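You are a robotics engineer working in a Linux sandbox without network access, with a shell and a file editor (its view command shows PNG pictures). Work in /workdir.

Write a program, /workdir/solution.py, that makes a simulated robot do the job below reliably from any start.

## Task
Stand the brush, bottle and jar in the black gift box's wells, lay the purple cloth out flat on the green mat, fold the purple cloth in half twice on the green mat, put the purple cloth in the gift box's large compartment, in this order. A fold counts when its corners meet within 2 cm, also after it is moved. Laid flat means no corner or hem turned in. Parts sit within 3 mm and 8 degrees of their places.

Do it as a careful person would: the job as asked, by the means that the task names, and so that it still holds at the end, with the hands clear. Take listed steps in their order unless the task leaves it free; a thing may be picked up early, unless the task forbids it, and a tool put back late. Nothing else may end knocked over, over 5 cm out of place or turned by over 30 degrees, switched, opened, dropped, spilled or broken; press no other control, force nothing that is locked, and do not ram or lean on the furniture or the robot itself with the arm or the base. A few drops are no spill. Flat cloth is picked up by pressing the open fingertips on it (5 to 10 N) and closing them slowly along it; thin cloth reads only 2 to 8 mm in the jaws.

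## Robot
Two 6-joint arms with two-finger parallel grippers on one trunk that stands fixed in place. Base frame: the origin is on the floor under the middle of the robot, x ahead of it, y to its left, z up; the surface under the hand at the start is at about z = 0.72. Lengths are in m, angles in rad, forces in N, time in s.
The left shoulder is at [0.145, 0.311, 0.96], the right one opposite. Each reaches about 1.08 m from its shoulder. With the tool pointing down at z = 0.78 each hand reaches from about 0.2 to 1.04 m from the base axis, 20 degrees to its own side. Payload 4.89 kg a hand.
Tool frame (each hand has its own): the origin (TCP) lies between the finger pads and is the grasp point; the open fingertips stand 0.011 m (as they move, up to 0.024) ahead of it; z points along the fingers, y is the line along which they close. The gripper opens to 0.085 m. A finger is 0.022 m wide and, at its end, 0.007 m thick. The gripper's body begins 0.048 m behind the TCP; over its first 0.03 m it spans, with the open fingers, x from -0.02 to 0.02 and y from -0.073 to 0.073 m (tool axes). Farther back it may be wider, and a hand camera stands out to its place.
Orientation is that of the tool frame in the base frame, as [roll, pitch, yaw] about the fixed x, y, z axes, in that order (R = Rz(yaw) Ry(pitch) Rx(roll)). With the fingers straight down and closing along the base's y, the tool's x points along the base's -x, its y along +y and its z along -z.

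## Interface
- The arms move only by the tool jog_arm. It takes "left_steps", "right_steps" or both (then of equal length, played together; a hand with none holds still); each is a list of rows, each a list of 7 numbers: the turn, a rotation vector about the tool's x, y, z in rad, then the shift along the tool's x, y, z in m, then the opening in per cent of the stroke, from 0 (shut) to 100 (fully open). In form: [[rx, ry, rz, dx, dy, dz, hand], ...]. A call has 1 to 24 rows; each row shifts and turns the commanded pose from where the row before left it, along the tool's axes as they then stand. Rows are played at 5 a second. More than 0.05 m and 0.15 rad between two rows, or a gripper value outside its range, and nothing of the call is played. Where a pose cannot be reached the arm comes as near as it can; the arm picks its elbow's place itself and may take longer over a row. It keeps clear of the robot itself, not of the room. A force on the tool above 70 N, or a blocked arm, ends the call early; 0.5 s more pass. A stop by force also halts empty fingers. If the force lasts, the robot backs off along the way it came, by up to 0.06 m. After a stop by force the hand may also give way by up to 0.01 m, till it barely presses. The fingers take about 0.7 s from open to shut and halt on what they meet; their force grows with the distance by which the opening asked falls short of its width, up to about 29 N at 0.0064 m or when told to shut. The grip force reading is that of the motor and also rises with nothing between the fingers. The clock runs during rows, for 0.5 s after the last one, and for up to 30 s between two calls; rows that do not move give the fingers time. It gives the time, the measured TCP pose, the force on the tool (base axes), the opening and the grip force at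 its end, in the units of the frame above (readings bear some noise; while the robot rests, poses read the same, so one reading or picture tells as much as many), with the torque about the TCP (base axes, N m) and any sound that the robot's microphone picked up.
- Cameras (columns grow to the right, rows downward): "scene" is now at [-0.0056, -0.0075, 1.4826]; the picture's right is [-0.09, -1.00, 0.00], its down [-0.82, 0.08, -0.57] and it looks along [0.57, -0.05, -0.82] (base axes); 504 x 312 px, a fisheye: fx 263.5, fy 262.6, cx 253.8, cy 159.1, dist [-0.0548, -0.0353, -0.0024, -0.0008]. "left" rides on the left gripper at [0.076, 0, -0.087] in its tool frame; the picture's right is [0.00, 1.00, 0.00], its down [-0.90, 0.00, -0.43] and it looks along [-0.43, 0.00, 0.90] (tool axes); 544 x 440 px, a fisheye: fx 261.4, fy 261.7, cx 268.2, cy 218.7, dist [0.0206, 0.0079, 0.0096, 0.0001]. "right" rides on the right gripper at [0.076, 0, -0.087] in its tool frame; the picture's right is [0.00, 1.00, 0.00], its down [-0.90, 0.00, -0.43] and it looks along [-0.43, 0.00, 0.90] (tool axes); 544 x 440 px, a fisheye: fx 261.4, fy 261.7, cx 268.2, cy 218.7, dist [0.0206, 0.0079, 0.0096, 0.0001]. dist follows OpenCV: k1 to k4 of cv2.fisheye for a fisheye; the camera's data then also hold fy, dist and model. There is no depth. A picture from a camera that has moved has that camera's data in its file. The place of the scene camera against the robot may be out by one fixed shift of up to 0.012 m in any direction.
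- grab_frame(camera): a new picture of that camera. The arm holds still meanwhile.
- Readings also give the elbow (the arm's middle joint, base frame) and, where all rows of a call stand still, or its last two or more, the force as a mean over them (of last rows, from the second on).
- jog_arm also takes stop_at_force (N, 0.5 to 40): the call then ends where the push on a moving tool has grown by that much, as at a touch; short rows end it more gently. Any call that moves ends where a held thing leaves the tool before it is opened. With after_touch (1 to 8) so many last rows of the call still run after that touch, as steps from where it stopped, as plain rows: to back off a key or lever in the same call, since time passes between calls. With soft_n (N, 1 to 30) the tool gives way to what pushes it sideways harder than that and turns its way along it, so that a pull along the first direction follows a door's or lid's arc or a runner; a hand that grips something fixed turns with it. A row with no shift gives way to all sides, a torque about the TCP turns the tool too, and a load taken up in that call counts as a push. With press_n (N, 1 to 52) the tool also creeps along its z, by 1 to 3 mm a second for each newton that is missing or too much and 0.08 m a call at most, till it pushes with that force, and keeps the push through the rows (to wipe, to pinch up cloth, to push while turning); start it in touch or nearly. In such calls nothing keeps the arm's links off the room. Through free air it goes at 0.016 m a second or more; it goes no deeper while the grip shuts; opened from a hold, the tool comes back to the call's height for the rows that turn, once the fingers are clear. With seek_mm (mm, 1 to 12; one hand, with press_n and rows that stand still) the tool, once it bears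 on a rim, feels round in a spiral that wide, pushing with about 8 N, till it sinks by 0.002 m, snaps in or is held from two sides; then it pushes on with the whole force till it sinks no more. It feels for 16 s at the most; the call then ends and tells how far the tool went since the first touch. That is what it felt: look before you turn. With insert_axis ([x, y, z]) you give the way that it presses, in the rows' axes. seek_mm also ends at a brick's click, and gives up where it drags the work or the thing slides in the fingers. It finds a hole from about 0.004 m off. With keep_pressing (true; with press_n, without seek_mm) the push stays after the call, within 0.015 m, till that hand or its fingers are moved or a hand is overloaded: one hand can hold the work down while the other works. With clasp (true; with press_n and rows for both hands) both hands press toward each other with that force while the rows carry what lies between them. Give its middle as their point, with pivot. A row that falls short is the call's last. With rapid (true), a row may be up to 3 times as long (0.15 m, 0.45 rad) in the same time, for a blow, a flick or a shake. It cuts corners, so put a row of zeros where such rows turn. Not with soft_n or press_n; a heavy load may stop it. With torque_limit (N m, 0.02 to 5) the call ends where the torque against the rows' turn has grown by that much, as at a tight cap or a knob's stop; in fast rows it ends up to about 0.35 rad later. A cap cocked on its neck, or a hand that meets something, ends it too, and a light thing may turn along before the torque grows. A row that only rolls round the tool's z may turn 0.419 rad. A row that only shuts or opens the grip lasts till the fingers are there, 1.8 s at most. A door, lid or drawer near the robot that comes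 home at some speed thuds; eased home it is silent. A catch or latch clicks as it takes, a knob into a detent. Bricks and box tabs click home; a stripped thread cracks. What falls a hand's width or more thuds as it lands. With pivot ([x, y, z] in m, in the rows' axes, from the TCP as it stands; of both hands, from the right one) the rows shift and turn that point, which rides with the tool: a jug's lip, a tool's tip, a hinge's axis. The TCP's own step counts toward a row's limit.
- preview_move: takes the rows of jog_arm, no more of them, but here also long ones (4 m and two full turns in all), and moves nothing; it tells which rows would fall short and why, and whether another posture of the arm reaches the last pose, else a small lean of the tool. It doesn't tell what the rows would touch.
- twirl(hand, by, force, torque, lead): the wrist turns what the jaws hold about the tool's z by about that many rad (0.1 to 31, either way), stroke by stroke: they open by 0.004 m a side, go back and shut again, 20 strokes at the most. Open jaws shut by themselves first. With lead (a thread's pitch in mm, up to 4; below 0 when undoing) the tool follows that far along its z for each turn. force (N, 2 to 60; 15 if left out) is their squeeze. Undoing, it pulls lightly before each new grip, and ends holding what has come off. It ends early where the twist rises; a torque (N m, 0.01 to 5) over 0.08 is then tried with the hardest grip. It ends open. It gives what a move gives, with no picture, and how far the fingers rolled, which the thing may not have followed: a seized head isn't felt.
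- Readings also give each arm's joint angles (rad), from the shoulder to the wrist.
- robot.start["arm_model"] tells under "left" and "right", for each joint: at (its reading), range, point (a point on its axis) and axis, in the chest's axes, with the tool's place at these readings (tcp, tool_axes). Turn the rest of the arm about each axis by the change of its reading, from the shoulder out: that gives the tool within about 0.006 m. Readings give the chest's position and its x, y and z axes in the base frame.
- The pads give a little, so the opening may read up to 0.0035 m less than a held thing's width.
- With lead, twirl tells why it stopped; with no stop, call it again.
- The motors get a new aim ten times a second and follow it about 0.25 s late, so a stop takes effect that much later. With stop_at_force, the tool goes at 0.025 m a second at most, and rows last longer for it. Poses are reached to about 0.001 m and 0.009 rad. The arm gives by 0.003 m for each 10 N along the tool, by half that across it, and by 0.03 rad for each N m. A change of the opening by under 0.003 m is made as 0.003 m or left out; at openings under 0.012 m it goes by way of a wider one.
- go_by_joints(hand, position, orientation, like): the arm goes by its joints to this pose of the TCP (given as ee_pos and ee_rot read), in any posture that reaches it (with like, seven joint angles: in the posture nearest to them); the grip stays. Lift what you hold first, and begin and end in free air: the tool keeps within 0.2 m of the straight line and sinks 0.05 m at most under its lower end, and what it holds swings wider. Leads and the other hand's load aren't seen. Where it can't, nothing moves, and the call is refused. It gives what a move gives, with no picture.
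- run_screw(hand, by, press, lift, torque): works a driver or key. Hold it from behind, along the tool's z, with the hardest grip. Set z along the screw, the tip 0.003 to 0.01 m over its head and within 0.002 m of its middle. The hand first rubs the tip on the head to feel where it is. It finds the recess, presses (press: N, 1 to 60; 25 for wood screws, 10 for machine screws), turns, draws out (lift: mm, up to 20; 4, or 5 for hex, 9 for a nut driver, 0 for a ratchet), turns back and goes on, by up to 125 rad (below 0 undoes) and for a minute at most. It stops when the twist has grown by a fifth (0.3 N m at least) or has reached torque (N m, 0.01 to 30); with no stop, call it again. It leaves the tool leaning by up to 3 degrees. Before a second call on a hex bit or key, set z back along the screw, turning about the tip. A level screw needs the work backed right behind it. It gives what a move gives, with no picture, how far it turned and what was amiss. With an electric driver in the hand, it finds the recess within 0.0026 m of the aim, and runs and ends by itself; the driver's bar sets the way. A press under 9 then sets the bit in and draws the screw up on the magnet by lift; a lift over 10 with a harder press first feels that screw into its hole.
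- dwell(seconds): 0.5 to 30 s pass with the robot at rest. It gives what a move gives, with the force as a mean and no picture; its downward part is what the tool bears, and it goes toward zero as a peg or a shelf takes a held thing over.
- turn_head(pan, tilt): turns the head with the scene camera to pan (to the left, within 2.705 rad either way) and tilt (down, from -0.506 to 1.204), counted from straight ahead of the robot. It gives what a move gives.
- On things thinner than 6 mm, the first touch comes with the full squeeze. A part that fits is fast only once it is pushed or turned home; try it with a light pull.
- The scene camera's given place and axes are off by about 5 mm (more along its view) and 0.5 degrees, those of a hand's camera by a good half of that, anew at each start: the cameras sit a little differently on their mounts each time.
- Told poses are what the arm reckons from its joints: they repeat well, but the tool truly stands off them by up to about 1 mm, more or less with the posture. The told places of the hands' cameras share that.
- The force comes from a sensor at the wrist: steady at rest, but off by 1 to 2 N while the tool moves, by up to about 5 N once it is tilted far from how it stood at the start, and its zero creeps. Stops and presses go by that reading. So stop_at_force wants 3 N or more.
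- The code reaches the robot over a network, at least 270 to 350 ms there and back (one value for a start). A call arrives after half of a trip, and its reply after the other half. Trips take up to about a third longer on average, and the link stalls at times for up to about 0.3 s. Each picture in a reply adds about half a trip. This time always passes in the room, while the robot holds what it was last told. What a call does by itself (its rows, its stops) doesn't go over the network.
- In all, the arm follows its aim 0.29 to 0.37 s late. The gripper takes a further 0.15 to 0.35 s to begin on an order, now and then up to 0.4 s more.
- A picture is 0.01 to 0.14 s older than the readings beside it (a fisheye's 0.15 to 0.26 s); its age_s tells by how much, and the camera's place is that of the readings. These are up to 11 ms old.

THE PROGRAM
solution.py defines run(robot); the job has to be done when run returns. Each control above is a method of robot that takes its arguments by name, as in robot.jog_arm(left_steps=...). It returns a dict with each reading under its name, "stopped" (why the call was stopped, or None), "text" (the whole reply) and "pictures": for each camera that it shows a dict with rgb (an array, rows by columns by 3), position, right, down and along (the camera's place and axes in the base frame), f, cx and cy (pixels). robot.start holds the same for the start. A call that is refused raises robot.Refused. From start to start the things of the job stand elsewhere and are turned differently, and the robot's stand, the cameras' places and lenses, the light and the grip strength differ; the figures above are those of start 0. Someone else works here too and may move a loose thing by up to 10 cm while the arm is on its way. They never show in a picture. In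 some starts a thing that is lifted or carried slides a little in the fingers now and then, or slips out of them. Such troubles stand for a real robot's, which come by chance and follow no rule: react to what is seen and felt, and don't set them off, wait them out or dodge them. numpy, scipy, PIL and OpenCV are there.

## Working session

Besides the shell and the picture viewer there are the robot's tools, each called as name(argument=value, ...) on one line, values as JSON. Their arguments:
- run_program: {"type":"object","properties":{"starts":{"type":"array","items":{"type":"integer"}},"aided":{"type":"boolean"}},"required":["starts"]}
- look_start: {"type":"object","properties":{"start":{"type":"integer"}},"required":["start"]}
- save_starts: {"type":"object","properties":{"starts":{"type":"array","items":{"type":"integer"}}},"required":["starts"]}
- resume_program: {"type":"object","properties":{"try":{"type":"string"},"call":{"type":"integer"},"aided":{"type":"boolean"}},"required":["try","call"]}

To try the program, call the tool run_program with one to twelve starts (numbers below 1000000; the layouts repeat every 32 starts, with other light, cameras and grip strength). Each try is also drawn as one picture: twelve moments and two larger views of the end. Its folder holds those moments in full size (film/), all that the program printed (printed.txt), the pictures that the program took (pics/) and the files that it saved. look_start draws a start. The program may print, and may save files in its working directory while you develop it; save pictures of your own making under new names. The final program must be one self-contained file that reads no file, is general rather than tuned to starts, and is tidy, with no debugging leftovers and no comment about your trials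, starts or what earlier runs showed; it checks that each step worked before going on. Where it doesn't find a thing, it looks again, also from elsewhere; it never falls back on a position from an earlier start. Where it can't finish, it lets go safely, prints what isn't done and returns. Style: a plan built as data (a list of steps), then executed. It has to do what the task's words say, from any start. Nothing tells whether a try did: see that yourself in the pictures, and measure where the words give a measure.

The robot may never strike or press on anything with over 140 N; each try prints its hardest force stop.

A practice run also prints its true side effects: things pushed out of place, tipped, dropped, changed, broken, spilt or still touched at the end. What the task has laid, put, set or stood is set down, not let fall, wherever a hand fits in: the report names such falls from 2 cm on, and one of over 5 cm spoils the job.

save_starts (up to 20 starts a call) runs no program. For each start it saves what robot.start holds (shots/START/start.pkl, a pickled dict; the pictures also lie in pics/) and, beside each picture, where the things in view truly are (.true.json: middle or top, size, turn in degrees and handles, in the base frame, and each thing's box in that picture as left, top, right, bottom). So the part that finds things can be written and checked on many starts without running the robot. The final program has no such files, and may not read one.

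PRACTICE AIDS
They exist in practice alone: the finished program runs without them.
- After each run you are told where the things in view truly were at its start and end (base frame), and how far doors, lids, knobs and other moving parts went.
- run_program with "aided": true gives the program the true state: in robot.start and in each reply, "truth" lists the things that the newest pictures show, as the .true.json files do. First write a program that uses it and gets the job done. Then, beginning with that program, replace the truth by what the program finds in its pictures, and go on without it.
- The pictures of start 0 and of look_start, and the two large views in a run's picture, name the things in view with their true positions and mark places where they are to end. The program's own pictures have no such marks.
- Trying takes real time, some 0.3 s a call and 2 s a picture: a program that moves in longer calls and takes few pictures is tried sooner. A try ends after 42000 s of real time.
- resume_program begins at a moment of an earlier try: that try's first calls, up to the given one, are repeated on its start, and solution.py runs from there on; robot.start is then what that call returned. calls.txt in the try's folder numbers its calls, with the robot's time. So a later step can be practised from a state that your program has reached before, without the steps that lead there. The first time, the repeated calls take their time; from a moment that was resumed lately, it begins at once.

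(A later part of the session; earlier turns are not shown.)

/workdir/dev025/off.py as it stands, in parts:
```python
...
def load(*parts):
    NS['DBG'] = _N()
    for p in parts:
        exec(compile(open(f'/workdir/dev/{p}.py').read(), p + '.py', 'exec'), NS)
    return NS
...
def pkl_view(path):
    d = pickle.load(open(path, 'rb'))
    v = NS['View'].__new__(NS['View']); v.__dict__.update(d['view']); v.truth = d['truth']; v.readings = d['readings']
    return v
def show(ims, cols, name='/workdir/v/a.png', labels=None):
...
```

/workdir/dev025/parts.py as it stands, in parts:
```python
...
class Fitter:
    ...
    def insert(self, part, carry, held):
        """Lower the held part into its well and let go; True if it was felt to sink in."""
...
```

```bash
cd /workdir; for s in 128 130 133 135 138 141 144 147 149 152 153 159; do echo == $s; grep "heights v\|uncurl\|crimp\|iron 1\|     lean \[np" runs/025_start$s/log.txt | sed 's/heights v [0-9]* //; s/array//; s/np.float64//; s/  */ /g' | cut -c1-130; done
```

```text
== 128
 0.0 {'cycle': 0, 'fold2': [(0.012, 0.045, 12, 0.022, 0.0084), (0.012, 0.046, 12, 0.024, 0.006), (0.02, 0.045, 12, 0.022, 0.0084)]
 660.3 [3. 2. 4. 1.] true [2. 4. 1. 1.] gaps [ 6. 4. 8. 12.] true [ 3. -0. 1. 6.]
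 660.3 iron 1 3 0.059 True
 696.8 [0. 2. 2. 0.] true [2. 5. 1. 1.] gaps [6. 4. 6. 4.] true [ 2. 0. -2. -2.]
 707.2 [0. 2. 4. 2.] true [2. 5. 1. 1.] gaps [5. 4. 6. 4.] true [ 2. 0. -2. -2.]
== 130
 0.0 {'cycle': 1, 'fold2': [(0.012, 0.045, 12, 0.022, 0.0084), (0.012, 0.046, 12, 0.024, 0.006), (0.02, 0.045, 12, 0.022, 0.0084)]
 596.1 [18. -3. 3. 1.] true [1. 1. 8. 3.] gaps [22. 9. 1. 12.] true [34. 2. -2. 9.]
 596.1 iron 1 0 0.06 True
 686.3 [ 8. -0. 6. 2.] true [12. 3. 3. 3.] gaps [ 5. 11. 20. 9.] true [ 4. 5. 22. 6.]
 686.3 iron 1 2 0.059 True
 724.0 [ 9. -2. 4. 2.] true [12. 3. 5. 3.] gaps [6. 4. 1. 9.] true [ 5. -2. -2. 5.]
 724.0 uncurl 0 {'right': (0.0, ([-0.83, 0. , 0. ]))}
 758.2 lean [(-0.4485949883165732)]
 777.3 [ 6. -2. 4. -2.] true [8. 2. 5. 3.] gaps [ 6. 5. 2. 10.] true [ 4. 0. -3. 5.]
 788.0 [ 6. -1. 2. 2.] true [8. 2. 5. 3.] gaps [ 6. 6. 2. 10.] true [ 3. 0. -1. 5.]
== 133
 0.0 {'cycle': 2, 'fold2': [(0.012, 0.045, 12, 0.022, 0.0084), (0.012, 0.046, 12, 0.024, 0.006), (0.02, 0.045, 12, 0.022, 0.0084)]
 514.4 [ 1. -0. 9. 5.] true [1. 1. 1. 1.] gaps [ 8. 10. 39. 11.] true [ 5. 7. 57. 1.]
 514.4 iron 1 2 0.081 True
 542.9 [0. 4. 9. 7.] true [1. 5. 1. 1.] gaps [ 6. 9. 37. 9.] true [ 3. 7. 54. -0.]
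 542.9 iron 1 2 0.081 True
 571.7 [-0. 2. 10. 7.] true [1. 5. 1. 1.] gaps [ 6. 9. 39. 9.] true [ 2. 7. 58. -1.]
 633.1 [ 2. 12. 4. 0.] true [3. 4. 1. 2.] gaps [12. 16. 3. 8.] true [ 7. 16. -4. 6.]
 633.1 iron 1 0 0.059 True
 663.8 [ 6. 12. 6. 2.] true [7. 4. 1. 2.] gaps [ 1. 15. 3. 7.] true [-0. 15. -3. 3.]
 737.6 [16. 15. 6. 2.] true [1. 5. 1. 2.] gaps [19. 20. 4. 12.] true [38. 21. -3. 9.]
 737.6 iron 1 1 0.059 True
 766.6 [17. 5. 5. 3.] true [1. 1. 1. 3.] gaps [22. 7. 3. 10.] true [37. 3. -4. 8.]
 766.6 iron 1 0 0.06 True
 795.0 [3. 4. 6. 1.] true [1. 1. 1. 2.] gaps [17. 7. 5. 7.] true [28. 3. -2. 4.]
 795.0 iron 1 0 0.059 True
 823.4 [4. 9. 5. 2.] true [1. 1. 1. 2.] gaps [19. 7. 5. 8.] true [31. 4. -1. 4.]
 860.9 [9. 6. 5. 2.] true [13. 1. 1. 3.] gaps [6. 5. 4. 5.] true [ 7. 1. -3. -0.]
 860.9 uncurl 0 {'right': (0.0, ([-0.8, 0. , 0. ]))}
 894.2 lean [(-0.14659262419022362)]
 912.5 [6. 4. 6. 2.] true [7. 1. 1. 2.] gaps [4. 6. 4. 4.] true [ 1. 1. -3. -1.]
 922.8 [4. 6. 4. 0.] true [7. 1. 1. 2.] gaps [4. 6. 4. 5.] true [ 1. 1. -3. -0.]
== 135
 0.0 {'cycle': 3, 'fold2': [(0.012, 0.045, 12, 0.022, 0.0084), (0.012, 0.046, 12, 0.024, 0.006), (0.02, 0.045, 12, 0.022, 0.0084)]
 528.3 [17. -3. 3. 2.] true [1. 1. 6. 4.] gaps [17. 5. 4. 8.] true [41. -2. -1. 5.]
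 528.3 iron 1 0 0.059 True
 560.1 [ 4. -2. 4. 3.] true [1. 1. 4. 4.] gaps [16. 3. 3. 7.] true [38. -1. -1. 1.]
 560.1 iron 1 0 0.059 True
 592.2 [ 6. -3. 2. 2.] true [1. 1. 4. 4.] gaps [14. 5. 2. 6.] true [37. -0. -2. 1.]
 648.7 [3. 0. 0. 0.] true [5. 6. 1. 3.] gaps [8. 3. 3. 4.] true [ 4. -3. -3. -1.]
 659.1 [4. 2. 1. 2.] true [5. 6. 1. 3.] gaps [8. 2. 3. 4.] true [ 5. -3. -3. -1.]
1006.4 [5. 3. 5. 2.] true [ 1. 10. 8. 1.] gaps [ 3. 17. 4. 18.] true [11. 20. -0. 28.]
1006.4 iron 1 3 0.059 True
1035.2 [5. 4. 5. 4.] true [ 1. 10. 8. 1.] gaps [ 4. 16. 4. 18.] true [11. 19. -1. 30.]
1035.2 iron 1 3 0.059 True
1063.8 [6. 5. 7. 5.] true [ 1. 10. 8. 1.] gaps [ 3. 15. 2. 15.] true [12. 18. 0. 28.]
1063.8 iron 1 1 0.059 True
1392.5 [ 3. 15. 6. 2.] true [ 3. 14. 11. 1.] gaps [ 6. 9. 1. 11.] true [3. 5. 2. 7.]
1392.5 iron 1 3 0.059 True
1528.9 [17. 9. 2. -2.] true [ 1. 15. 1. 1.] gaps [22. 6. 4. 9.] true [40. 7. -1. 4.]
1528.9 iron 1 0 0.06 True
1558.0 [ 6. 9. 2. -0.] true [ 9. 15. 1. 1.] gaps [6. 5. 4. 4.] true [ 3. 7. -0. -2.]
1558.0 uncurl 1 {'right': (0.0, ([0.7, 0. , 0. ]))}
1576.4 lean [(-0.4505925392729179)]
1594.5 [ 8. -2. 3. 0.] true [9. 4. 1. 1.] gaps [5. 2. 4. 3.] true [ 1. -0. 0. -2.]
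1594.5 uncurl 0 {'right': (0.0, ([-0.88, 0. , 0. ]))}
1627.9 lean [(-0.45257666920971196)]
1650.2 [ 4. 0. 2. -0.] true [4. 4. 1. 1.] gaps [7. 2. 4. 4.] true [ 3. -1. 1. -3.]
1660.7 [ 2. 0. 1. -0.] true [4. 4. 1. 1.] gaps [8. 1. 6. 4.] true [ 4. -2. 2. -2.]
== 138
 0.0 {'cycle': 4, 'fold2': [(0.012, 0.045, 12, 0.022, 0.0084), (0.012, 0.046, 12, 0.024, 0.006), (0.02, 0.045, 12, 0.022, 0.0084)]
 601.4 [7. 2. 6. 7.] true [ 2. 1. 10. 8.] gaps [ 1. 12. 1. 5.] true [ 2. 17. -1. 2.]
 601.4 iron 1 1 0.059 True
 658.3 [-2. 8. -2. 8.] true [ 3. 11. 4. 9.] gaps [ 2. 3. -0. 4.] true [-4. 2. -6. 0.]
 658.3 crimp 3
 699.7 [-4. 8. -0. -0.] true [ 2. 11. 4. 3.] gaps [ 3. 3. -1. 7.] true [-4. 2. -6. 1.]
 699.7 crimp 1
 734.4 [-4. 6. -2. 2.] true [1. 9. 3. 4.] gaps [ 2. 4. -1. 5.] true [-4. 4. -7. -0.]
 734.4 uncurl 1 {'right': (0.0, ([-0.78, 0. , 0. ]))}
 763.6 lean [(-0.1555952923903246)]
 782.5 [-4. 2. 0. 3.] true [1. 4. 4. 4.] gaps [ 3. 7. -1. 5.] true [-4. 4. -6. -1.]
 793.0 [-4. 2. -2. 2.] true [1. 4. 4. 4.] gaps [ 2. 7. -1. 5.] true [-4. 4. -6. -1.]
== 141
 0.0 {'cycle': 5, 'fold2': [(0.012, 0.045, 12, 0.022, 0.0084), (0.012, 0.046, 12, 0.024, 0.006), (0.02, 0.045, 12, 0.022, 0.0084)]
 509.9 [10. -4. 4. 2.] true [1. 1. 2. 1.] gaps [19. 12. 1. 14.] true [38. 5. -4. 9.]
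 509.9 iron 1 0 0.059 True
 545.1 [-4. -2. 4. 0.] true [1. 1. 2. 1.] gaps [ 7. 7. 2. 10.] true [ 3. -1. -4. 6.]
 545.1 iron 1 3 0.059 True
 575.2 [-2. -0. 2. 2.] true [1. 1. 1. 1.] gaps [7. 7. 2. 4.] true [ 2. -1. -3. 0.]
 586.1 [-2. -3. 2. 2.] true [1. 1. 1. 1.] gaps [7. 7. 2. 4.] true [ 2. -1. -3. 1.]
== 144
 0.0 {'cycle': 6, 'fold2': [(0.012, 0.045, 12, 0.022, 0.0084), (0.012, 0.046, 12, 0.024, 0.006), (0.02, 0.045, 12, 0.022, 0.0084)]
 708.7 [ 2. 0. 1. -4.] true [3. 6. 1. 1.] gaps [12. 1. 5. 15.] true [ 7. -4. -0. 21.]
 708.7 iron 1 3 0.059 True
 808.5 [ 3. -0. -0. 1.] true [1. 3. 7. 1.] gaps [ 9. 13. 1. 5.] true [ 1. 9. -3. -1.]
 808.5 iron 1 1 0.059 True
 881.3 [ 8. -0. -4. -0.] true [6. 4. 3. 1.] gaps [11. 3. 3. 18.] true [ 5. -1. -3. 12.]
 881.3 iron 1 3 0.059 True
 918.7 [ 9. 0. -2. 4.] true [6. 4. 4. 6.] gaps [ 4. 4. 3. -0.] true [-1. -0. -3. -4.]
 918.7 uncurl 0 {'left': (0.0, ([0.79, 0. , 0. ]))}
 965.9 lean [(-0.2335899248740358)]
 986.2 [16. -0. -0. 2.] true [5. 4. 4. 3.] gaps [11. 3. 3. 1.] true [11. -3. -2. -5.]
 986.2 uncurl 0 {'left': (0.0, ([0.79, 0. , 0. ]))}
1022.5 lean [(-0.19058748664193048)]
1042.8 [15. 2. 0. 2.] true [3. 4. 3. 3.] gaps [13. 2. 2. 1.] true [11. -3. -4. -4.]
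1042.8 crimp 0
1093.0 [ 4. 0. -0. 2.] true [1. 4. 3. 3.] gaps [6. 1. 1. 1.] true [ 3. -3. -4. -3.]
1102.6 [ 4. -0. -0. 2.] true [1. 4. 3. 3.] gaps [6. 2. 1. 2.] true [ 3. -3. -4. -4.]
== 147
 0.0 {'cycle': 7, 'fold2': [(0.012, 0.045, 12, 0.022, 0.0084), (0.012, 0.046, 12, 0.024, 0.006), (0.02, 0.045, 12, 0.022, 0.0084)]
 778.6 [-1. 5. 5. 8.] true [ 1. 11. 4. 1.] gaps [12. -0. 9. 28.] true [ 8. -2. 4. 83.]
 778.6 iron 1 3 0.072 True
 949.5 [ 4. -2. 6. -2.] true [1. 1. 8. 1.] gaps [24. 9. 9. 13.] true [24. 5. 6. 7.]
 949.5 iron 1 0 0.065 True
 987.6 [ 5. -0. 4. -0.] true [4. 1. 8. 1.] gaps [ 4. 7. 9. 12.] true [3. 3. 6. 5.]
 987.6 iron 1 3 0.059 True
1054.7 [ 2. -1. 2. 0.] true [4. 1. 7. 1.] gaps [2. 8. 7. 5.] true [-1. 2. 4. -1.]
1064.9 [ 3. -1. 2. 1.] true [4. 1. 7. 1.] gaps [2. 8. 8. 5.] true [-1. 1. 4. -2.]
1132.6 [ 0. -2. 2. 0.] true [2. 1. 8. 1.] gaps [ 5. 9. 10. 7.] true [ 2. 3. 6. -0.]
1142.8 [ 2. -0. 2. 0.] true [2. 1. 8. 1.] gaps [ 5. 8. 10. 7.] true [ 2. 3. 6. -1.]
1263.9 [-0. 2. 1. 3.] true [1. 6. 1. 2.] gaps [ 6. 3. 17. 8.] true [ 0. -4. 10. 4.]
1263.9 iron 1 2 0.059 True
1292.3 [-1. 0. -0. 2.] true [1. 6. 1. 2.] gaps [7. 1. 6. 5.] true [ 1. -5. -1. 2.]
1302.5 [-2. 1. 0. 0.] true [1. 6. 1. 2.] gaps [6. 1. 6. 6.] true [ 1. -5. -1. 2.]
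== 149
 0.0 {'cycle': 8, 'fold2': [(0.012, 0.045, 12, 0.022, 0.0084), (0.012, 0.046, 12, 0.024, 0.006), (0.02, 0.045, 12, 0.022, 0.0084)]
 651.2 [ 0. -0. 6. 0.] true [2. 3. 1. 1.] gaps [ 4. 4. 23. 4.] true [-1. -1. 56. -2.]
 651.2 iron 1 2 0.062 True
 688.3 [ 0. -0. 6. -1.] true [2. 4. 1. 1.] gaps [ 5. 4. 26. 2.] true [-1. -1. 60. -2.]
 688.3 iron 1 2 0.069 True
 716.2 [ 2. 0. -0. 1.] true [2. 4. 1. 1.] gaps [ 4. 5. 26. 3.] true [-2. 1. 59. -2.]
 771.5 [-0. 3. -1. -0.] true [3. 1. 1. 2.] gaps [ 9. 26. 2. 5.] true [ 4. 59. -3. -1.]
 832.3 iron 1 0 0.063 True
 916.3 [-2. -2. -4. -1.] true [2. 1. 1. 3.] gaps [4. 7. 4. 3.] true [-1. 1. -3. -3.]
 926.8 [-2. -2. -2. -0.] true [2. 1. 1. 3.] gaps [5. 7. 4. 2.] true [-1. 1. -2. -3.]
== 152
 0.0 {'cycle': 9, 'fold2': [(0.012, 0.045, 12, 0.022, 0.0084), (0.012, 0.046, 12, 0.024, 0.006), (0.02, 0.045, 12, 0.022, 0.0084)]
 652.2 [ 5. 2. -0. 7.] true [ 3. 2. 1. 11.] gaps [ 8. 13. 7. 11.] true [ 7. 9. 1. 15.]
 652.2 iron 1 1 0.059 True
 682.1 [ 1. 6. -0. 7.] true [ 1. 7. 1. 11.] gaps [ 7. 3. 6. 11.] true [ 5. 2. -1. 16.]
 716.4 [1. 6. 0. 8.] true [ 1. 7. 1. 11.] gaps [ 6. 3. 5. 11.] true [ 2. -1. -2. 14.]
 716.4 uncurl 3 {'left': (0.0, ([-0.76, 0.26, -0.25]))}
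 739.0 lean [(-0.41413957341647417)]
 760.5 [ 2. 5. -0. 4.] true [1. 7. 1. 4.] gaps [6. 3. 5. 5.] true [ 3. -1. -2. 2.]
 770.6 [ 1. 3. -0. 4.] true [1. 7. 1. 4.] gaps [7. 2. 4. 5.] true [ 3. -1. -2. 2.]
== 153
 0.0 {'cycle': 10, 'fold2': [(0.012, 0.045, 12, 0.022, 0.0084), (0.012, 0.046, 12, 0.024, 0.006), (0.02, 0.045, 12, 0.022, 0.0084)
 665.9 [ 0. -2. -1. -1.] true [1. 1. 2. 2.] gaps [10. 5. 1. 16.] true [ 5. -0. -5. 11.]
 665.9 iron 1 3 0.059 True
 701.2 [ 0. -2. -2. 2.] true [2. 1. 2. 7.] gaps [5. 6. 2. 2.] true [ 1. 0. -5. 1.]
 711.4 [ 0. -2. -0. 4.] true [2. 1. 2. 7.] gaps [5. 6. 1. 3.] true [ 1. 0. -5. 0.]
== 159
 0.0 {'cycle': 11, 'fold2': [(0.012, 0.045, 12, 0.022, 0.0084), (0.012, 0.046, 12, 0.024, 0.006), (0.02, 0.045, 12, 0.022, 0.0084)
 714.8 [14. -0. 2. 2.] true [14. 1. 3. 4.] gaps [10. 7. 6. 2.] true [ 9. 1. 1. -3.]
 788.0 [10. -2. 9. 1.] true [8. 1. 1. 3.] gaps [ 6. 11. 29. 9.] true [ 2. 7. 26. 5.]
 788.0 iron 1 2 0.074 True
 825.4 [ 9. -1. 10. 1.] true [8. 1. 1. 3.] gaps [ 6. 8. 33. 7.] true [ 2. 2. 33. 4.]
 825.4 iron 1 2 0.081 True
 862.8 [11. -2. 13. 2.] true [8. 1. 1. 3.] gaps [ 7. 6. 33. 8.] true [ 2. 0. 35. 5.]
 919.3 [ 6. 0. 14. 0.] true [ 6. 1. 20. 5.] gaps [ 8. 1. 22. 6.] true [ 4. -4. 30. 2.]
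 919.3 iron 1 2 0.061 True
 956.9 [ 6. -1. 16. 0.] true [ 7. 1. 19. 4.] gaps [ 7. 3. 17. 5.] true [ 2. -2. 22. -1.]
 956.9 uncurl 2 {'right': (0.0, ([1.51, 0. , 0. ]))}
 981.9 lean [(-0.44859587669046375)]
1004.6 [ 5. -1. -0. -0.] true [7. 1. 3. 4.] gaps [5. 2. 7. 4.] true [ 0. -2. 3. -1.]
1017.5 [ 6. -1. 1. -1.] true [7. 1. 3. 4.] gaps [5. 3. 7. 5.] true [ 1. -1. 3. -1.]
```

```bash
cd /workdir; grep -n -B6 -A6 "stopped.*70\|stopped.*force on" runs/025_start153/log.txt | cut -c1-260 | head -70; grep -h "stopped" runs/025_start*/log.txt | sed 's/^ *[0-9.]* //; s/[0-9.]\+/N/g' | cut -c1-120 | sort | uniq -c; grep SHORT runs/025_start*/log.txt | cut -c1-250
```

```text
100- 563.1      slide [ 0.0097 -0.1479] 0.17 0.0 0.0
101- 588.4 rough v 66 open 0.96 top 12 sides [286 293 296 283] dg [419 400] [[182, -191, 2], [-104, -188, 7], [-114, 105, 1], [182, 92, 1]]
102- 588.4      seen 1.0 [295 291 282 278] gaps [ 2  5  6 -1] [ 2  5  6 -1] flaw 14.2
103- 588.4      best hem -0.71 idle 0 (0.04, array([-1., -0.]), np.float64(0.15))
104- 588.4 hem v 66 open 0.96 top 12 sides [286 293 296 283] dg [419 400] [[182, -191, 2], [-104, -188, 7], [-114, 105, 1], [182, 92, 1]]
105- 588.4      seen 1.0 [295 291 282 278] gaps [ 2  5  6 -1] [ 2  5  6 -1] flaw 14.2
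106: 607.0 stopped stopped in row 11 (right hand): the force on the tool passed its limit at 70 N (the readings are from after the stop); the command
107- 609.9      press (7, 0.085, 0.0) [('left', [-0.5, 1.1, 9.6], [0.07, -0.05, 0.01], 0.0013, 0.0036), ('right', [-1.9, 0.0, -0.2], [-0.02, -0.15, -0.03], 0.0016, 0.0)]
108- 611.5      nip [('left', [-2.41, -0.0, 0.01], 0.0032, 2.3), ('right', [-0.83, -0.0, -0.0], 0.0, 16.8)]
109: 620.3 stopped stopped in row 13 (right hand): the force on the tool passed its limit at 70 N (the readings are from after the stop); the command
110- 623.5      press (9, 0.085, 0.0) [('right', [1.9, 0.3, 2.6], [0.01, 0.17, 0.0], 0.0033, 0.0025)]
111- 625.1      nip [('right', [-0.83, -0.0, 0.0], 0.0025, 20.0)]
112- 630.6      span 0.205 0.219
113- 630.6      taut left opening 0.0036 [[-15, 3, -17], [-4, -229, -18]]
114- 630.6      taut right opening 0.0025 [[-3, -11, -17], [-14, 221, -16]]
115- 638.7      bunched ['left'] [0.0032, 0.0025]
      2 stopped in row N (left hand): it sank and bears again, or is held from two sides; the commanded pose is now the measured
      3 stopped in row N (right hand): it sank and bears again, or is held from two sides; the commanded pose is now the measure
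      2 stopped stopped in row N (left hand): it sank and bears again, or is held from two sides; the commanded pose is now the 
      5 stopped stopped in row N (left hand): the held thing left the tool; the commanded pose is now the measured one
      3 stopped stopped in row N (right hand): it sank and bears again, or is held from two sides; the commanded pose is now the
      2 stopped stopped in row N (right hand): the force on the tool passed its limit at N N (the readings are from after the st
      4 stopped stopped in row N (right hand): the held thing left the tool; the commanded pose is now the measured one
runs/025_start147/log.txt:1038.9 SHORT {'left': (array([ 0.848, -0.221,  0.762, -0.711,  0.45 , -0.364]), array([ 0.853, -0.225,  0.748, -0.711,  0.45 , -0.366])), 'right': (array([ 0.864, -0.47 ,  0.746, -0.381, -0.002, -0.001]), array([ 0.863, -0.4
runs/025_start159/log.txt:1071.9 SHORT {'left': (array([ 0.534,  0.291,  0.788,  0.73 ,  0.457, -0.504]), array([ 0.534,  0.291,  0.788,  0.729,  0.455, -0.505])), 'right': (array([ 0.354,  0.119,  0.778,  0.731,  0.456, -0.505]), array([ 0.349,  0.1
```

```bash
cd /workdir; awk '$1>1040' runs/025_start147/log.txt | grep -v "unpinch\|heights\|shut\|press" | cut -c1-230
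```

```text
left_ee_pos: [0.5015, 0.4201, 1.1781]
left_ee_rot: [-3.138, 0.002, 3.13 ce the first touch: [0.0002, -0.0001, -0.0064]
chest position: [-0.0, 0.0, 0.9599]
chest axes: [[1.0, 0.0, 0.0], [0.0, 1.0, 0.0], [0.0, 0.0, 1.0]]
head pan, tilt: [0.0, 0.92]
stopped in row 3 (right hand): it sank and bears again, or is held from two sides; the commanded pose is now the measured one
left_ee_pos: [0.7865, 0.0831, 0.771]
left_ee_rot: [3.141, 0.002, 1.581] ow: [0.1149, -0.4851, 1.3761]
left joints allow a turn about the tool's z of: [1.745, -4.363]
the left tool went since the first touch: [0.0001, -0.0004, -0.0001]
chest position: [-0.0002, 0.0, 0.9599]
chest axes: [[1.0, 0.0, 0.0002], [0.0, 1.0, 0.0], [-0.0002, 0.0, 1.0]]
head pan, tilt: [0.0, 0.92]
left_ee_pos: [0.8477, -0.2208, 0.7625]
left_ee_rot: [3.121, 0.578, 2.424]
left_force: [-1.3, -1.5, 2.8]
left_moment: [0.34, 0.05, 0.12]
left_opening: 0.0123
left_grasp_force: 0.0
left_joint 
1047.8 rough v 91 open 0.98 top 13 sides [288 287 288 288] dg [412 403] [[95, -132, 7], [-193, -139, 1], [-207, 148, 4], [81, 156, 1]]
1047.8      seen 1.01 [291 291 290 286] gaps [2 8 7 5] [2 8 7 5] flaw 8.2
1054.7 STEP fold the purple cloth in half 0 real 6526
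1058.0 flat v 94 open 0.98 top 13 sides [288 287 288 288] dg [412 403] [[95, -132, 7], [-193, -139, 1], [-207, 148, 4], [81, 156, 1]]
1058.0      seen 1.0 [290 290 291 285] gaps [2 8 8 5] [2 8 8 5] flaw 8.2
1064.9      take fold 0.046 (7, 0.026, 0.0045) 0.98
1102.4      nip [('left', [0.03, 0.47, 0.01], 0.002, 20.8), ('right', [0.02, 0.0, -0.0], 0.0024, 21.1)]
1102.4      pinched v 101 [0.002, 0.0024] [[-128, -143, -13], [-110, 144, -19], [144, 145, -18], [128, -147, -19]]
1102.4      reaches [142. 113. 130. 132.]
1112.1 TROUBLE the fingers did not catch all layers on the line of the fold
1112.1 STEP lay the purple cloth out flat on the green mat 0 real 6914
1125.8 rough v 102 open 0.95 top 14 sides [280 279 286 280] dg [404 391] [[94, -126, 8], [-186, -132, 1], [-205, 146, 2], [81, 154, 1]]
1125.8      seen 0.97 [283 284 286 287] gaps [ 5  9 10  7] [ 5  9 10  7] flaw 9.7
1132.6 STEP fold the purple cloth in half 0 real 6981
1136.0 flat v 105 open 0.95 top 14 sides [280 279 286 280] dg [404 391] [[94, -126, 8], [-186, -132, 1], [-205, 146, 2], [81, 154, 1]]
1136.0      seen 0.97 [283 284 285 287] gaps [ 5  8 10  7] [ 5  8 10  7] flaw 10.2
1142.8      take fold 0.046 (7, 0.026, 0.0045) 0.98
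1184.1      nip [('left', [0.02, 0.48, 0.0], 0.0035, 8.1), ('right', [0.02, 0.0, 0.0], 0.0024, 20.9)]
1184.1      pinched v 112 [0.0035, 0.0024] [[-125, -147, -13], [-127, 140, -19], [112, 157, -18], [131, -136, -19]]
1184.1      reaches [117. 123. 131. 129.]
1193.1 TROUBLE the fingers did not catch all layers on the line of the fold
1193.1 STEP lay the purple cloth out flat on the green mat 0 real 7628
1207.0      best hem 0.04 idle 0 (-0.09, array([ 1., -0.]), np.float64(0.5))
1207.0 hem v 113 open 0.91 top 15 sides [284 257 288 278] dg [399 384] [[97, -120, 8], [-187, -124, 1], [-212, 132, 2], [75, 157, 1]]
1207.0      seen 0.94 [266 283 285 289] gaps [ 4  6 10  9] [ 4  6 10  9] flaw 26.3
1227.7      nip [('left', [-0.69, 0.46, -0.39], 0.0024, 20.8), ('right', [0.88, -0.0, -0.0], 0.0024, 17.4)]
1234.6      span 0.183 0.218
1234.6      taut left opening 0.0024 [[1, 20, -18], [-16, 66, -207]]
1234.6      taut right opening 0.0024 [[8, -8, -24], [-9, -2, -235]]
1242.6      bunched [] [0.0024, 0.002]
1257.0 rough v 115 open 0.95 top 13 sides [289 284 272 288] dg [418 383] [[103, -142, 6], [-186, -127, 1], [-189, 157, 2], [83, 145, 1]]
1257.0      seen 0.99 [288 285 286 289] gaps [ 6  3 17  8] [ 6  3 17  8] flaw 16.7
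1263.9      iron 1 2 0.059 True
1285.4 rough v 118 open 0.98 top 12 sides [290 288 291 295] dg [415 408] [[108, -133, 6], [-182, -123, 1], [-181, 165, 2], [110, 162, 1]]
1285.4      seen 1.01 [287 291 291 290] gaps [7 1 6 5] [7 1 6 5] flaw 6.7
1292.3 STEP fold the purple cloth in half 0 real 8224
1295.6 flat v 121 open 0.98 top 12 sides [290 288 291 295] dg [415 408] [[108, -133, 6], [-182, -123, 1], [-181, 165, 2], [110, 162, 1]]
1295.6      seen 1.02 [287 291 292 291] gaps [6 1 6 6] [6 1 6 6] flaw 6.2
1302.5      take fold 0.046 (7, 0.026, 0.0045) 0.89
1330.6      nip [('left', [-0.02, 0.4, -0.01], 0.0033, 12.7), ('right', [-0.03, -0.0, -0.0], 0.0024, 20.4)]
1330.6      pinched v 128 [0.0033, 0.0024] [[-130, -150, -14], [-128, 142, -19], [115, 157, -18], [132, -135, -19]]
1330.6      reaches [119. 126. 130. 128.]
1330.6      laying 2.7 lead [0.02   0.9998] tip 0.34 at [ 0.772 -0.304]
1340.5      hanging v 129 [0.0029, 0.0024] [[-6, -142, -139], [-25, 145, -117], [-2, 155, -120], [5, -135, -138]]
1345.0      carried v 130 [0.0029, 0.0024] [[-133, -145, 0], [-123, 145, -4], [-118, 154, -6], [-130, -139, -6]]
1345.0        lean [array([-0.33, -0.42]), array([-0.34,  0.  ])] [array([ 0.6492, -0.2503,  0.7291]), array([ 0.8957, -0.2545,  0.7242])]
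1368.8 folded1 v 132 open 0.5 top 24 sides [291  10 294   9] dg [300 284] [[107, -29, 6], [-183, -12, 3], [-192, -7, 1], [101, -25, 1]]
1368.8      seen 0.49 [296 149 287 131] gaps [ 9  4 -1 -2] [ 9  4 -1 -2] flaw 160.9
1368.8 FOLDED1 [(9, [-4, -6, 5]), (10, [-5, -9, 2])]
1368.8 STEP fold the purple cloth in half again 0 real 8696
1368.8      inset 0.02
1368.8      take fold 0.045 (12, 0.022, 0.0084) 0.93
1377.6      still there 10 703
1403.1      nip [('right', [1.59, 0.0, -0.0], 0.0033, 2.9), ('left', [-1.56, 0.0, -0.52], 0.0048, 4.7)]
1403.1      pinched v 137 [0.0048, 0.0033] [[-124, 81, -15], [128, 62, -19], [141, 51, -21], [-120, 75, -21]]
1403.1      reaches [128. 120. 137. 128.]
1403.1      laying 2.37 lead [-0.9999 -0.0119] tip 0.6 at [ 0.7   -0.276]
1418.6      hanging v 138 [0.0048, 0.0033] [[-16, 59, -133], [9, 64, -129], [7, 53, -146], [-8, 45, -136]]
1423.5      carried v 139 [0.0048, 0.0029] [[-131, 78, -3], [-129, 72, -9], [-146, 56, -8], [-136, 58, -6]]
1423.5        lean [array([-0.54,  0.55]), array([-0.6, -0. ])] [array([ 0.6449, -0.2327,  0.7329]), array([ 0.6456, -0.3189,  0.7268])]
1441.6 folded2 v 141 open 0.27 top 27 sides [10 23  9 20] dg [26 16] [[-30, 9, 8], [-33, 15, 1], [-16, 30, 2], [-25, 28, 4]]
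1441.6      seen 0.26 [140 158 154 142] gaps [ 5  1 12  2] [ 5  1 12  7] flaw 152.4
1441.6 FOLDED2 26 [[4, 11, 8], [7, 5, 1], [-10, -9, 2], [-1, -7, 4]]
1441.6      untidy 0.0119 0.025
1452.5      closeup fold2 v 143
1452.5 STEP even up the layers of the purple cloth 0 real 9453
1471.9      nip [('right', [-1.53, 0.6, 0.02], 0.0024, 20.8)]
1471.9      pinched3 v 145 [0.0024] [[-126, 80, -12], [-124, 74, -19], [-142, 59, -18], [-132, 61, -16]]
1478.1 TROUBLE the inner layer of the purple cloth does not reach its fold
1478.1 STEP lay the purple cloth out flat on the green mat 0 real 9602
1483.5 heap v 146 open 0.27 top 27 sides [ 9 23  9 21] dg [27 16] [[-25, 7, 8], [-27, 13, 1], [-10, 29, 2], [-19, 27, 4]]
1483.5      seen 0.26 [141 154 158 141] gaps [ 4  1 12  4] [ 4  1 12  8] flaw 151.2
1498.7      nip [('right', [-0.79, 0.01, -0.0], 0.0048, 2.5)]
1517.4 kite v 147 open 0.22 top 46 sides [167 130  41  58] dg [ 82 116] [[-151, -354, 6], [-260, -227, 1], [-233, -354, 1], [-202, -327, 1]]
1517.4      seen 0.23 [205 105 154 127] gaps [-7 11 12 21] [ 8 11 40 21] flaw 187.1
1517.4      kite length 0.133
1517.4 TROUBLE there is no room to pinch the purple cloth
1531.0 heap v 148 open 0.24 top 44 sides [169 130  41  60] dg [ 83 115] [[-148, -354, 5], [-260, -227, 1], [-231, -354, 1], [-201, -326, 1]]
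1531.0      seen 0.24 [189 139 150 193] gaps [43 21 24  1] [43 22 24  2] flaw 152.9
1548.7      nip [('right', [0.81, 0.0, -0.01], 0.0015, 20.8)]
1566.3 kite v 149 open 0.25 top 43 sides [134 114  26  15] dg [ 39 122] [[-149, -189, 1], [-277, -216, 28], [-177, -163, 11], [-161, -184, 9]]
1566.3      seen 0.27 [145 175  78 168] gaps [-15   2   8  -9] [4 2 8 0] flaw 214.0
1566.3      kite length 0.181
1566.3 TROUBLE there is no room to pinch the purple cloth
1566.3 TROUBLE the purple cloth does not come flat
1571.3 STEP lay the purple cloth out flat on the green mat 1 real 10443
1571.3 TROUBLE the purple cloth does not come flat
1571.3 STEP lay the purple cloth out flat on the green mat 2 real 10443
1571.3 TROUBLE the purple cloth does not come flat
1571.3 undone ['lay the purple cloth out flat on the green mat', 'fold the purple cloth in half', 'fold the purple cloth in half again', 'even up the layers of the purple cloth', 'put the purple cloth in the large compartment', 's
1579.4 real 10469.094700336456
```

```bash
cd /workdir; awk '{for(i=1;i<=NF;i++) if($i ~ /^[0-9.]+$/ && $i>595 && $i<626){print; break}}' runs/025_start153/calls.txt | cut -c1-330 | head -24; grep -A22 "passed its limit" runs/025_start153/log.txt | head -5 | cut -c1-400; ls runs/025_start153/d/*hem*
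```

```text
236 596.2 s jog_arm
237 598.2 s jog_arm
238 599.9 s jog_arm
239 601.7 s jog_arm
240 603.5 s jog_arm
241 607.0 s jog_arm
242 609.9 s jog_arm
243 611.5 s jog_arm
244 613.6 s jog_arm
245 615.0 s jog_arm
246 617.0 s jog_arm
247 620.3 s jog_arm
248 623.5 s jog_arm
249 625.1 s jog_arm
 607.0 stopped stopped in row 11 (right hand): the force on the tool passed its limit at 70 N (the readings are from after the stop); the command
 609.9      press (7, 0.085, 0.0) [('left', [-0.5, 1.1, 9.6], [0.07, -0.05, 0.01], 0.0013, 0.0036), ('right', [-1.9, 0.0, -0.2], [-0.02, -0.15, -0.03], 0.0016, 0.0)]
 611.5      nip [('left', [-2.41, -0.0, 0.01], 0.0032, 2.3), ('right', [-0.83, -0.0, -0.0], 0.0, 16.8)]
 620.3 stopped stopped in row 13 (right hand): the force on the tool passed its limit at 70 N (the readings are from after the stop); the command
 623.5      press (9, 0.085, 0.0) [('right', [1.9, 0.3, 2.6], [0.01, 0.17, 0.0], 0.0033, 0.0025)]
runs/025_start153/d/005_hem.png
runs/025_start153/d/006_hem.png
runs/025_start153/d/009_hem.png
```

View /workdir/runs/025_start153/film.png

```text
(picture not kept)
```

```bash
cd /workdir; cat > t/x.py <<'E'
import sys; sys.path.insert(0,'dev')
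from off import *
N=load('core','things')
a=cv2.imread('runs/025_start153/d/009_hem.png')[...,::-1]
ims=[a]+[pkl_view(f'runs/025_start153/d/v{k:03d}.pkl').rgb for k in (66,67)]
show(ims,3)
E
python t/x.py; grep -h "force on the tool passed" runs/02*/log.txt | wc -l; grep -l "force on the tool passed" runs/0*/log.txt; grep -h -A1 "force on the tool passed" runs/02[0-4]*/log.txt | cut -c1-250
```

```text
(440, 1632, 3)
6
runs/013_start19/log.txt
runs/013_start20/log.txt
runs/013_start25/log.txt
runs/018_start25/log.txt
runs/021_start69/log.txt
runs/023_start68/log.txt
runs/025_start153/log.txt
1089.8 stopped stopped in row 12 (left hand): the force on the tool passed its limit at 87 N (the readings are from after the stop); the commande
1089.8 box 0.15 [ 24.5 195.2  -0. ] 179.3 tilt 0.0
--
1184.0 stopped stopped in row 12 (left hand): the force on the tool passed its limit at 86 N (the readings are from after the stop); the commande
1184.0 box 0.13 [ 25.3 196.4  -0. ] 179.2 tilt 0.0
--
1279.1 stopped stopped in row 12 (left hand): the force on the tool passed its limit at 85 N (the readings are from after the stop); the commande
1279.1 box 0.12 [ 22.  196.3  -0. ] 179.4 tilt 0.0
--
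 305.4 stopped stopped in row 5 (right hand): the force on the tool passed its limit at 70 N (the readings are from after the stop); the commande
 309.8 STEP stand the jar in its well 1 real 872
```

View /workdir/v/a.png

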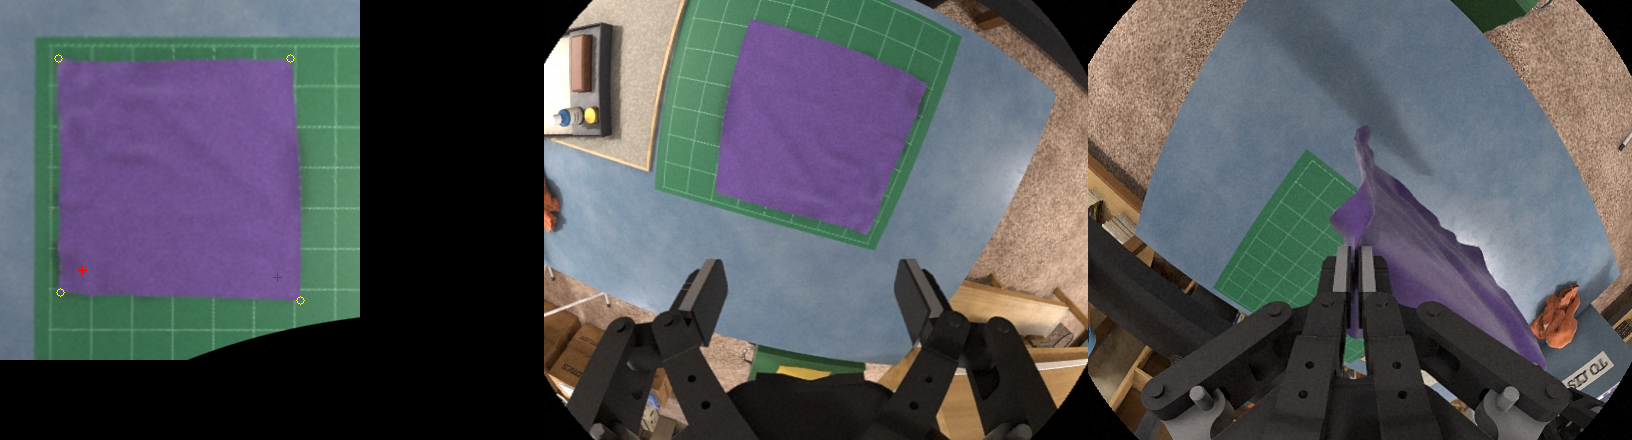

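```bash
cd /workdir; for s in 128 130 133 135 138 141 144 149 152 153 159; do echo == $s; grep "FOLDED\|untidy\|pinched3" runs/025_start$s/log.txt | sed 's/pinched3 v [0-9]* \(\[[0-9.]*\]\).*/scoop \1/; s/^ *[0-9.]* *//' | cut -c1-120 | awk '/untidy/{if(u!=$2)printf " u%s",$2; u=$2; next} /scoop/{printf " %s",$0; next} {printf "\n%s",$0}' ; echo; done; awk '$1>1060 && $1<1140' runs/025_start135/log.txt | cut -c1-200
```

```text
== 128

FOLDED1 [(11, [-1, 7, -8]), (3, [2, -2, -1])]
FOLDED2 23 [[-5, -1, 2], [-7, -6, 2], [2, -1, 4], [11, 8, 1]] u0.0085 scoop [0.0031]
FOLDED2 16 [[-4, 1, 2], [-6, -5, 2], [2, 1, 4], [7, 3, 1]] u0.0061 scoop [0.0044]
FOLDED2 12 [[-3, 2, 15], [-5, -5, 15], [5, 1, 18], [3, 2, 13]] u0.0044
== 130

FOLDED1 [(9, [1, 4, 8]), (14, [-1, 12, 7])]
FOLDED2 19 [[10, 5, 1], [3, -2, 15], [-7, 1, 2], [-6, -4, 1]] u0.0056 scoop [0.0032]
FOLDED2 15 [[7, 4, 1], [3, 0, 13], [-4, 0, 2], [-6, -4, 1]] u0.0059 scoop [0.0044]
FOLDED2 13 [[4, 2, 13], [3, -2, 25], [-4, 1, 15], [-3, -2, 13]] u0.0057
== 133

FOLDED1 [(10, [-1, -10, 2]), (6, [-3, 0, -5])]
FOLDED2 16 [[-5, 1, 12], [-6, -2, 4], [6, 3, 1], [5, -2, 10]] u0.0044 scoop [0.0032]
FOLDED2 15 [[-4, 2, 12], [-6, -2, 4], [6, 2, 1], [4, -2, 11]] u0.0036 scoop [0.0032]
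FOLDED2 17 [[-5, 1, 25], [-6, -1, 16], [5, 5, 13], [6, -4, 22]] u0.006
== 135

FOLDED1 [(6, [-1, -4, 4]), (8, [0, -7, 4])]
FOLDED2 27 [[8, -6, 1], [12, -6, 6], [-10, 2, 3], [-9, 10, 3]] u0.011 scoop [0.0023]
FOLDED1 [(6, [3, -4, -3]), (6, [1, -6, 0])]
FOLDED2 21 [[-4, 6, 1], [-7, 4, 3], [0, -4, 7], [11, -6, 1]] u0.0054 scoop [0.0035]
FOLDED2 15 [[-4, 5, 1], [-6, 2, 3], [2, -6, 7], [8, -2, 1]] u0.0051 scoop [0.0035]
FOLDED2 14 [[-3, 5, 14], [-5, 2, 17], [3, -6, 20], [4, -1, 13]] u0.0061
== 138

FOLDED1 [(10, [0, -4, 9]), (9, [1, -8, 4])]
FOLDED2 17 [[-2, 0, 16], [-1, 0, 4], [-1, 0, 2], [5, -1, 1]] u0.0105 scoop [0.004]
FOLDED2 23 [[-4, -2, 17], [-4, -2, 4], [-4, 2, 1], [12, 3, 1]] u0.0092 scoop [0.0033]
FOLDED2 24 [[-4, -4, 17], [-5, -3, 5], [-4, 3, 3], [13, 4, 1]] u0.0094 scoop [0.0033]
FOLDED2 21 [[-3, -3, 30], [-3, -3, 17], [-2, 4, 14], [8, 2, 13]] u0.0089
== 141

FOLDED1 [(6, [4, -4, -1]), (5, [0, -5, 0])]
FOLDED2 15 [[-2, 2, 1], [-5, 4, 8], [0, -3, 8], [6, -3, 1]] u0.0046 scoop [0.0036]
FOLDED2 17 [[-1, -1, 1], [-5, 3, 9], [-1, 0, 10], [8, -3, 1]] u0.0042 scoop [0.0033]
FOLDED2 12 [[1, -3, 14], [-3, 4, 22], [-1, 1, 23], [3, -1, 13]] u0.0039
== 144

FOLDED1 [(7, [-1, -1, 7]), (7, [-2, -3, 6])]
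FOLDED2 15 [[0, 3, 13], [8, 3, 1], [-3, -2, 1], [-6, -4, 2]] u0.0047 scoop [0.0031]
FOLDED2 17 [[1, 1, 16], [6, 3, 1], [-2, -1, 1], [-5, -3, 1]] u0.0044 scoop [0.0031]
FOLDED2 14 [[-1, 1, 26], [5, 2, 13], [0, 0, 13], [-4, -3, 13]] u0.0037
== 149

FOLDED1 [(4, [0, 3, -2]), (7, [1, 6, -3])]
FOLDED2 22 [[-5, 2, 5], [0, 2, 7], [10, -10, 1], [-5, 6, 3]] u0.0087 scoop [0.0028]
FOLDED2 24 [[-4, 0, 5], [0, 1, 6], [11, -9, 1], [-6, 8, 1]] u0.0059 scoop [0.0032]
FOLDED2 17 [[-3, 0, 18], [-1, 2, 20], [8, -7, 13], [-4, 5, 15]] u0.0046
== 152

FOLDED1 [(8, [1, 2, -8]), (4, [1, -2, -3])]
FOLDED2 17 [[1, 3, 4], [7, 4, 1], [-1, -2, 9], [-7, -5, 4]] u0.0089 scoop [0.0034]
FOLDED2 12 [[-2, 1, 3], [6, 2, 1], [2, -1, 9], [-5, -2, 4]] u0.005 scoop [0.0034]
FOLDED2 7 [[-2, 2, 15], [3, -3, 13], [1, 2, 17], [-2, -1, 16]]
== 153

FOLDED1 [(8, [1, -8, -2]), (6, [2, -3, -5])]
FOLDED2 21 [[-6, -1, 9], [-4, -3, 3], [10, 8, 1], [1, -5, 10]] u0.0051 scoop [0.0032]
FOLDED2 15 [[-6, -1, 11], [1, -1, 3], [3, 6, 1], [1, -3, 11]] u0.0035 scoop [0.0043]
FOLDED2 14 [[-5, 1, 21], [-3, -1, 15], [6, -1, 13], [1, 0, 22]] u0.0065
== 159

FOLDED1 [(4, [1, -1, 4]), (3, [-1, -1, 3])]
FOLDED2 18 [[12, 4, 7], [-3, -2, 13], [-4, 1, 5], [-5, -2, 4]] u0.004 scoop [0.0044]
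FOLDED2 20 [[10, 6, 5], [-4, -5, 13], [-3, 1, 5], [-4, -1, 4]] u0.0053 scoop [0.0027]
FOLDED2 14 [[8, 1, 16], [-2, -3, 24], [-3, 2, 17], [-3, 0, 15]] u0.0032
1063.8      heights v 117 [6. 5. 7. 5.] true [ 1. 10.  8.  1.] gaps [ 3. 15.  2. 15.] true [12. 18.  0. 28.]
1063.8      iron 1 1 0.059 True
1082.9      unpinch [('right', array([-1.5,  1.5,  5.1]), np.float64(0.0024))]
1107.2 heap v 122 open 0.28 top 104 sides [ 79 102  82 101] dg [ 27 164] [[69, 502, 40], [58, 425, 27], [72, 526, 28], [15, 582, 10]]
1107.2      seen 0.28 [125 145 154 210] gaps [-10  26  15   6] [ 8 26 30 10] flaw 167.4
1125.3      press (7, 0.085, 0.0) [('left', [-0.1, 2.2, 6.6], [-0.01, 0.21, -0.04], 0.0173, 0.0066)]
1126.8      nip [('left', [-2.41, -0.15, -0.23], 0.0062, 16.5)]
```

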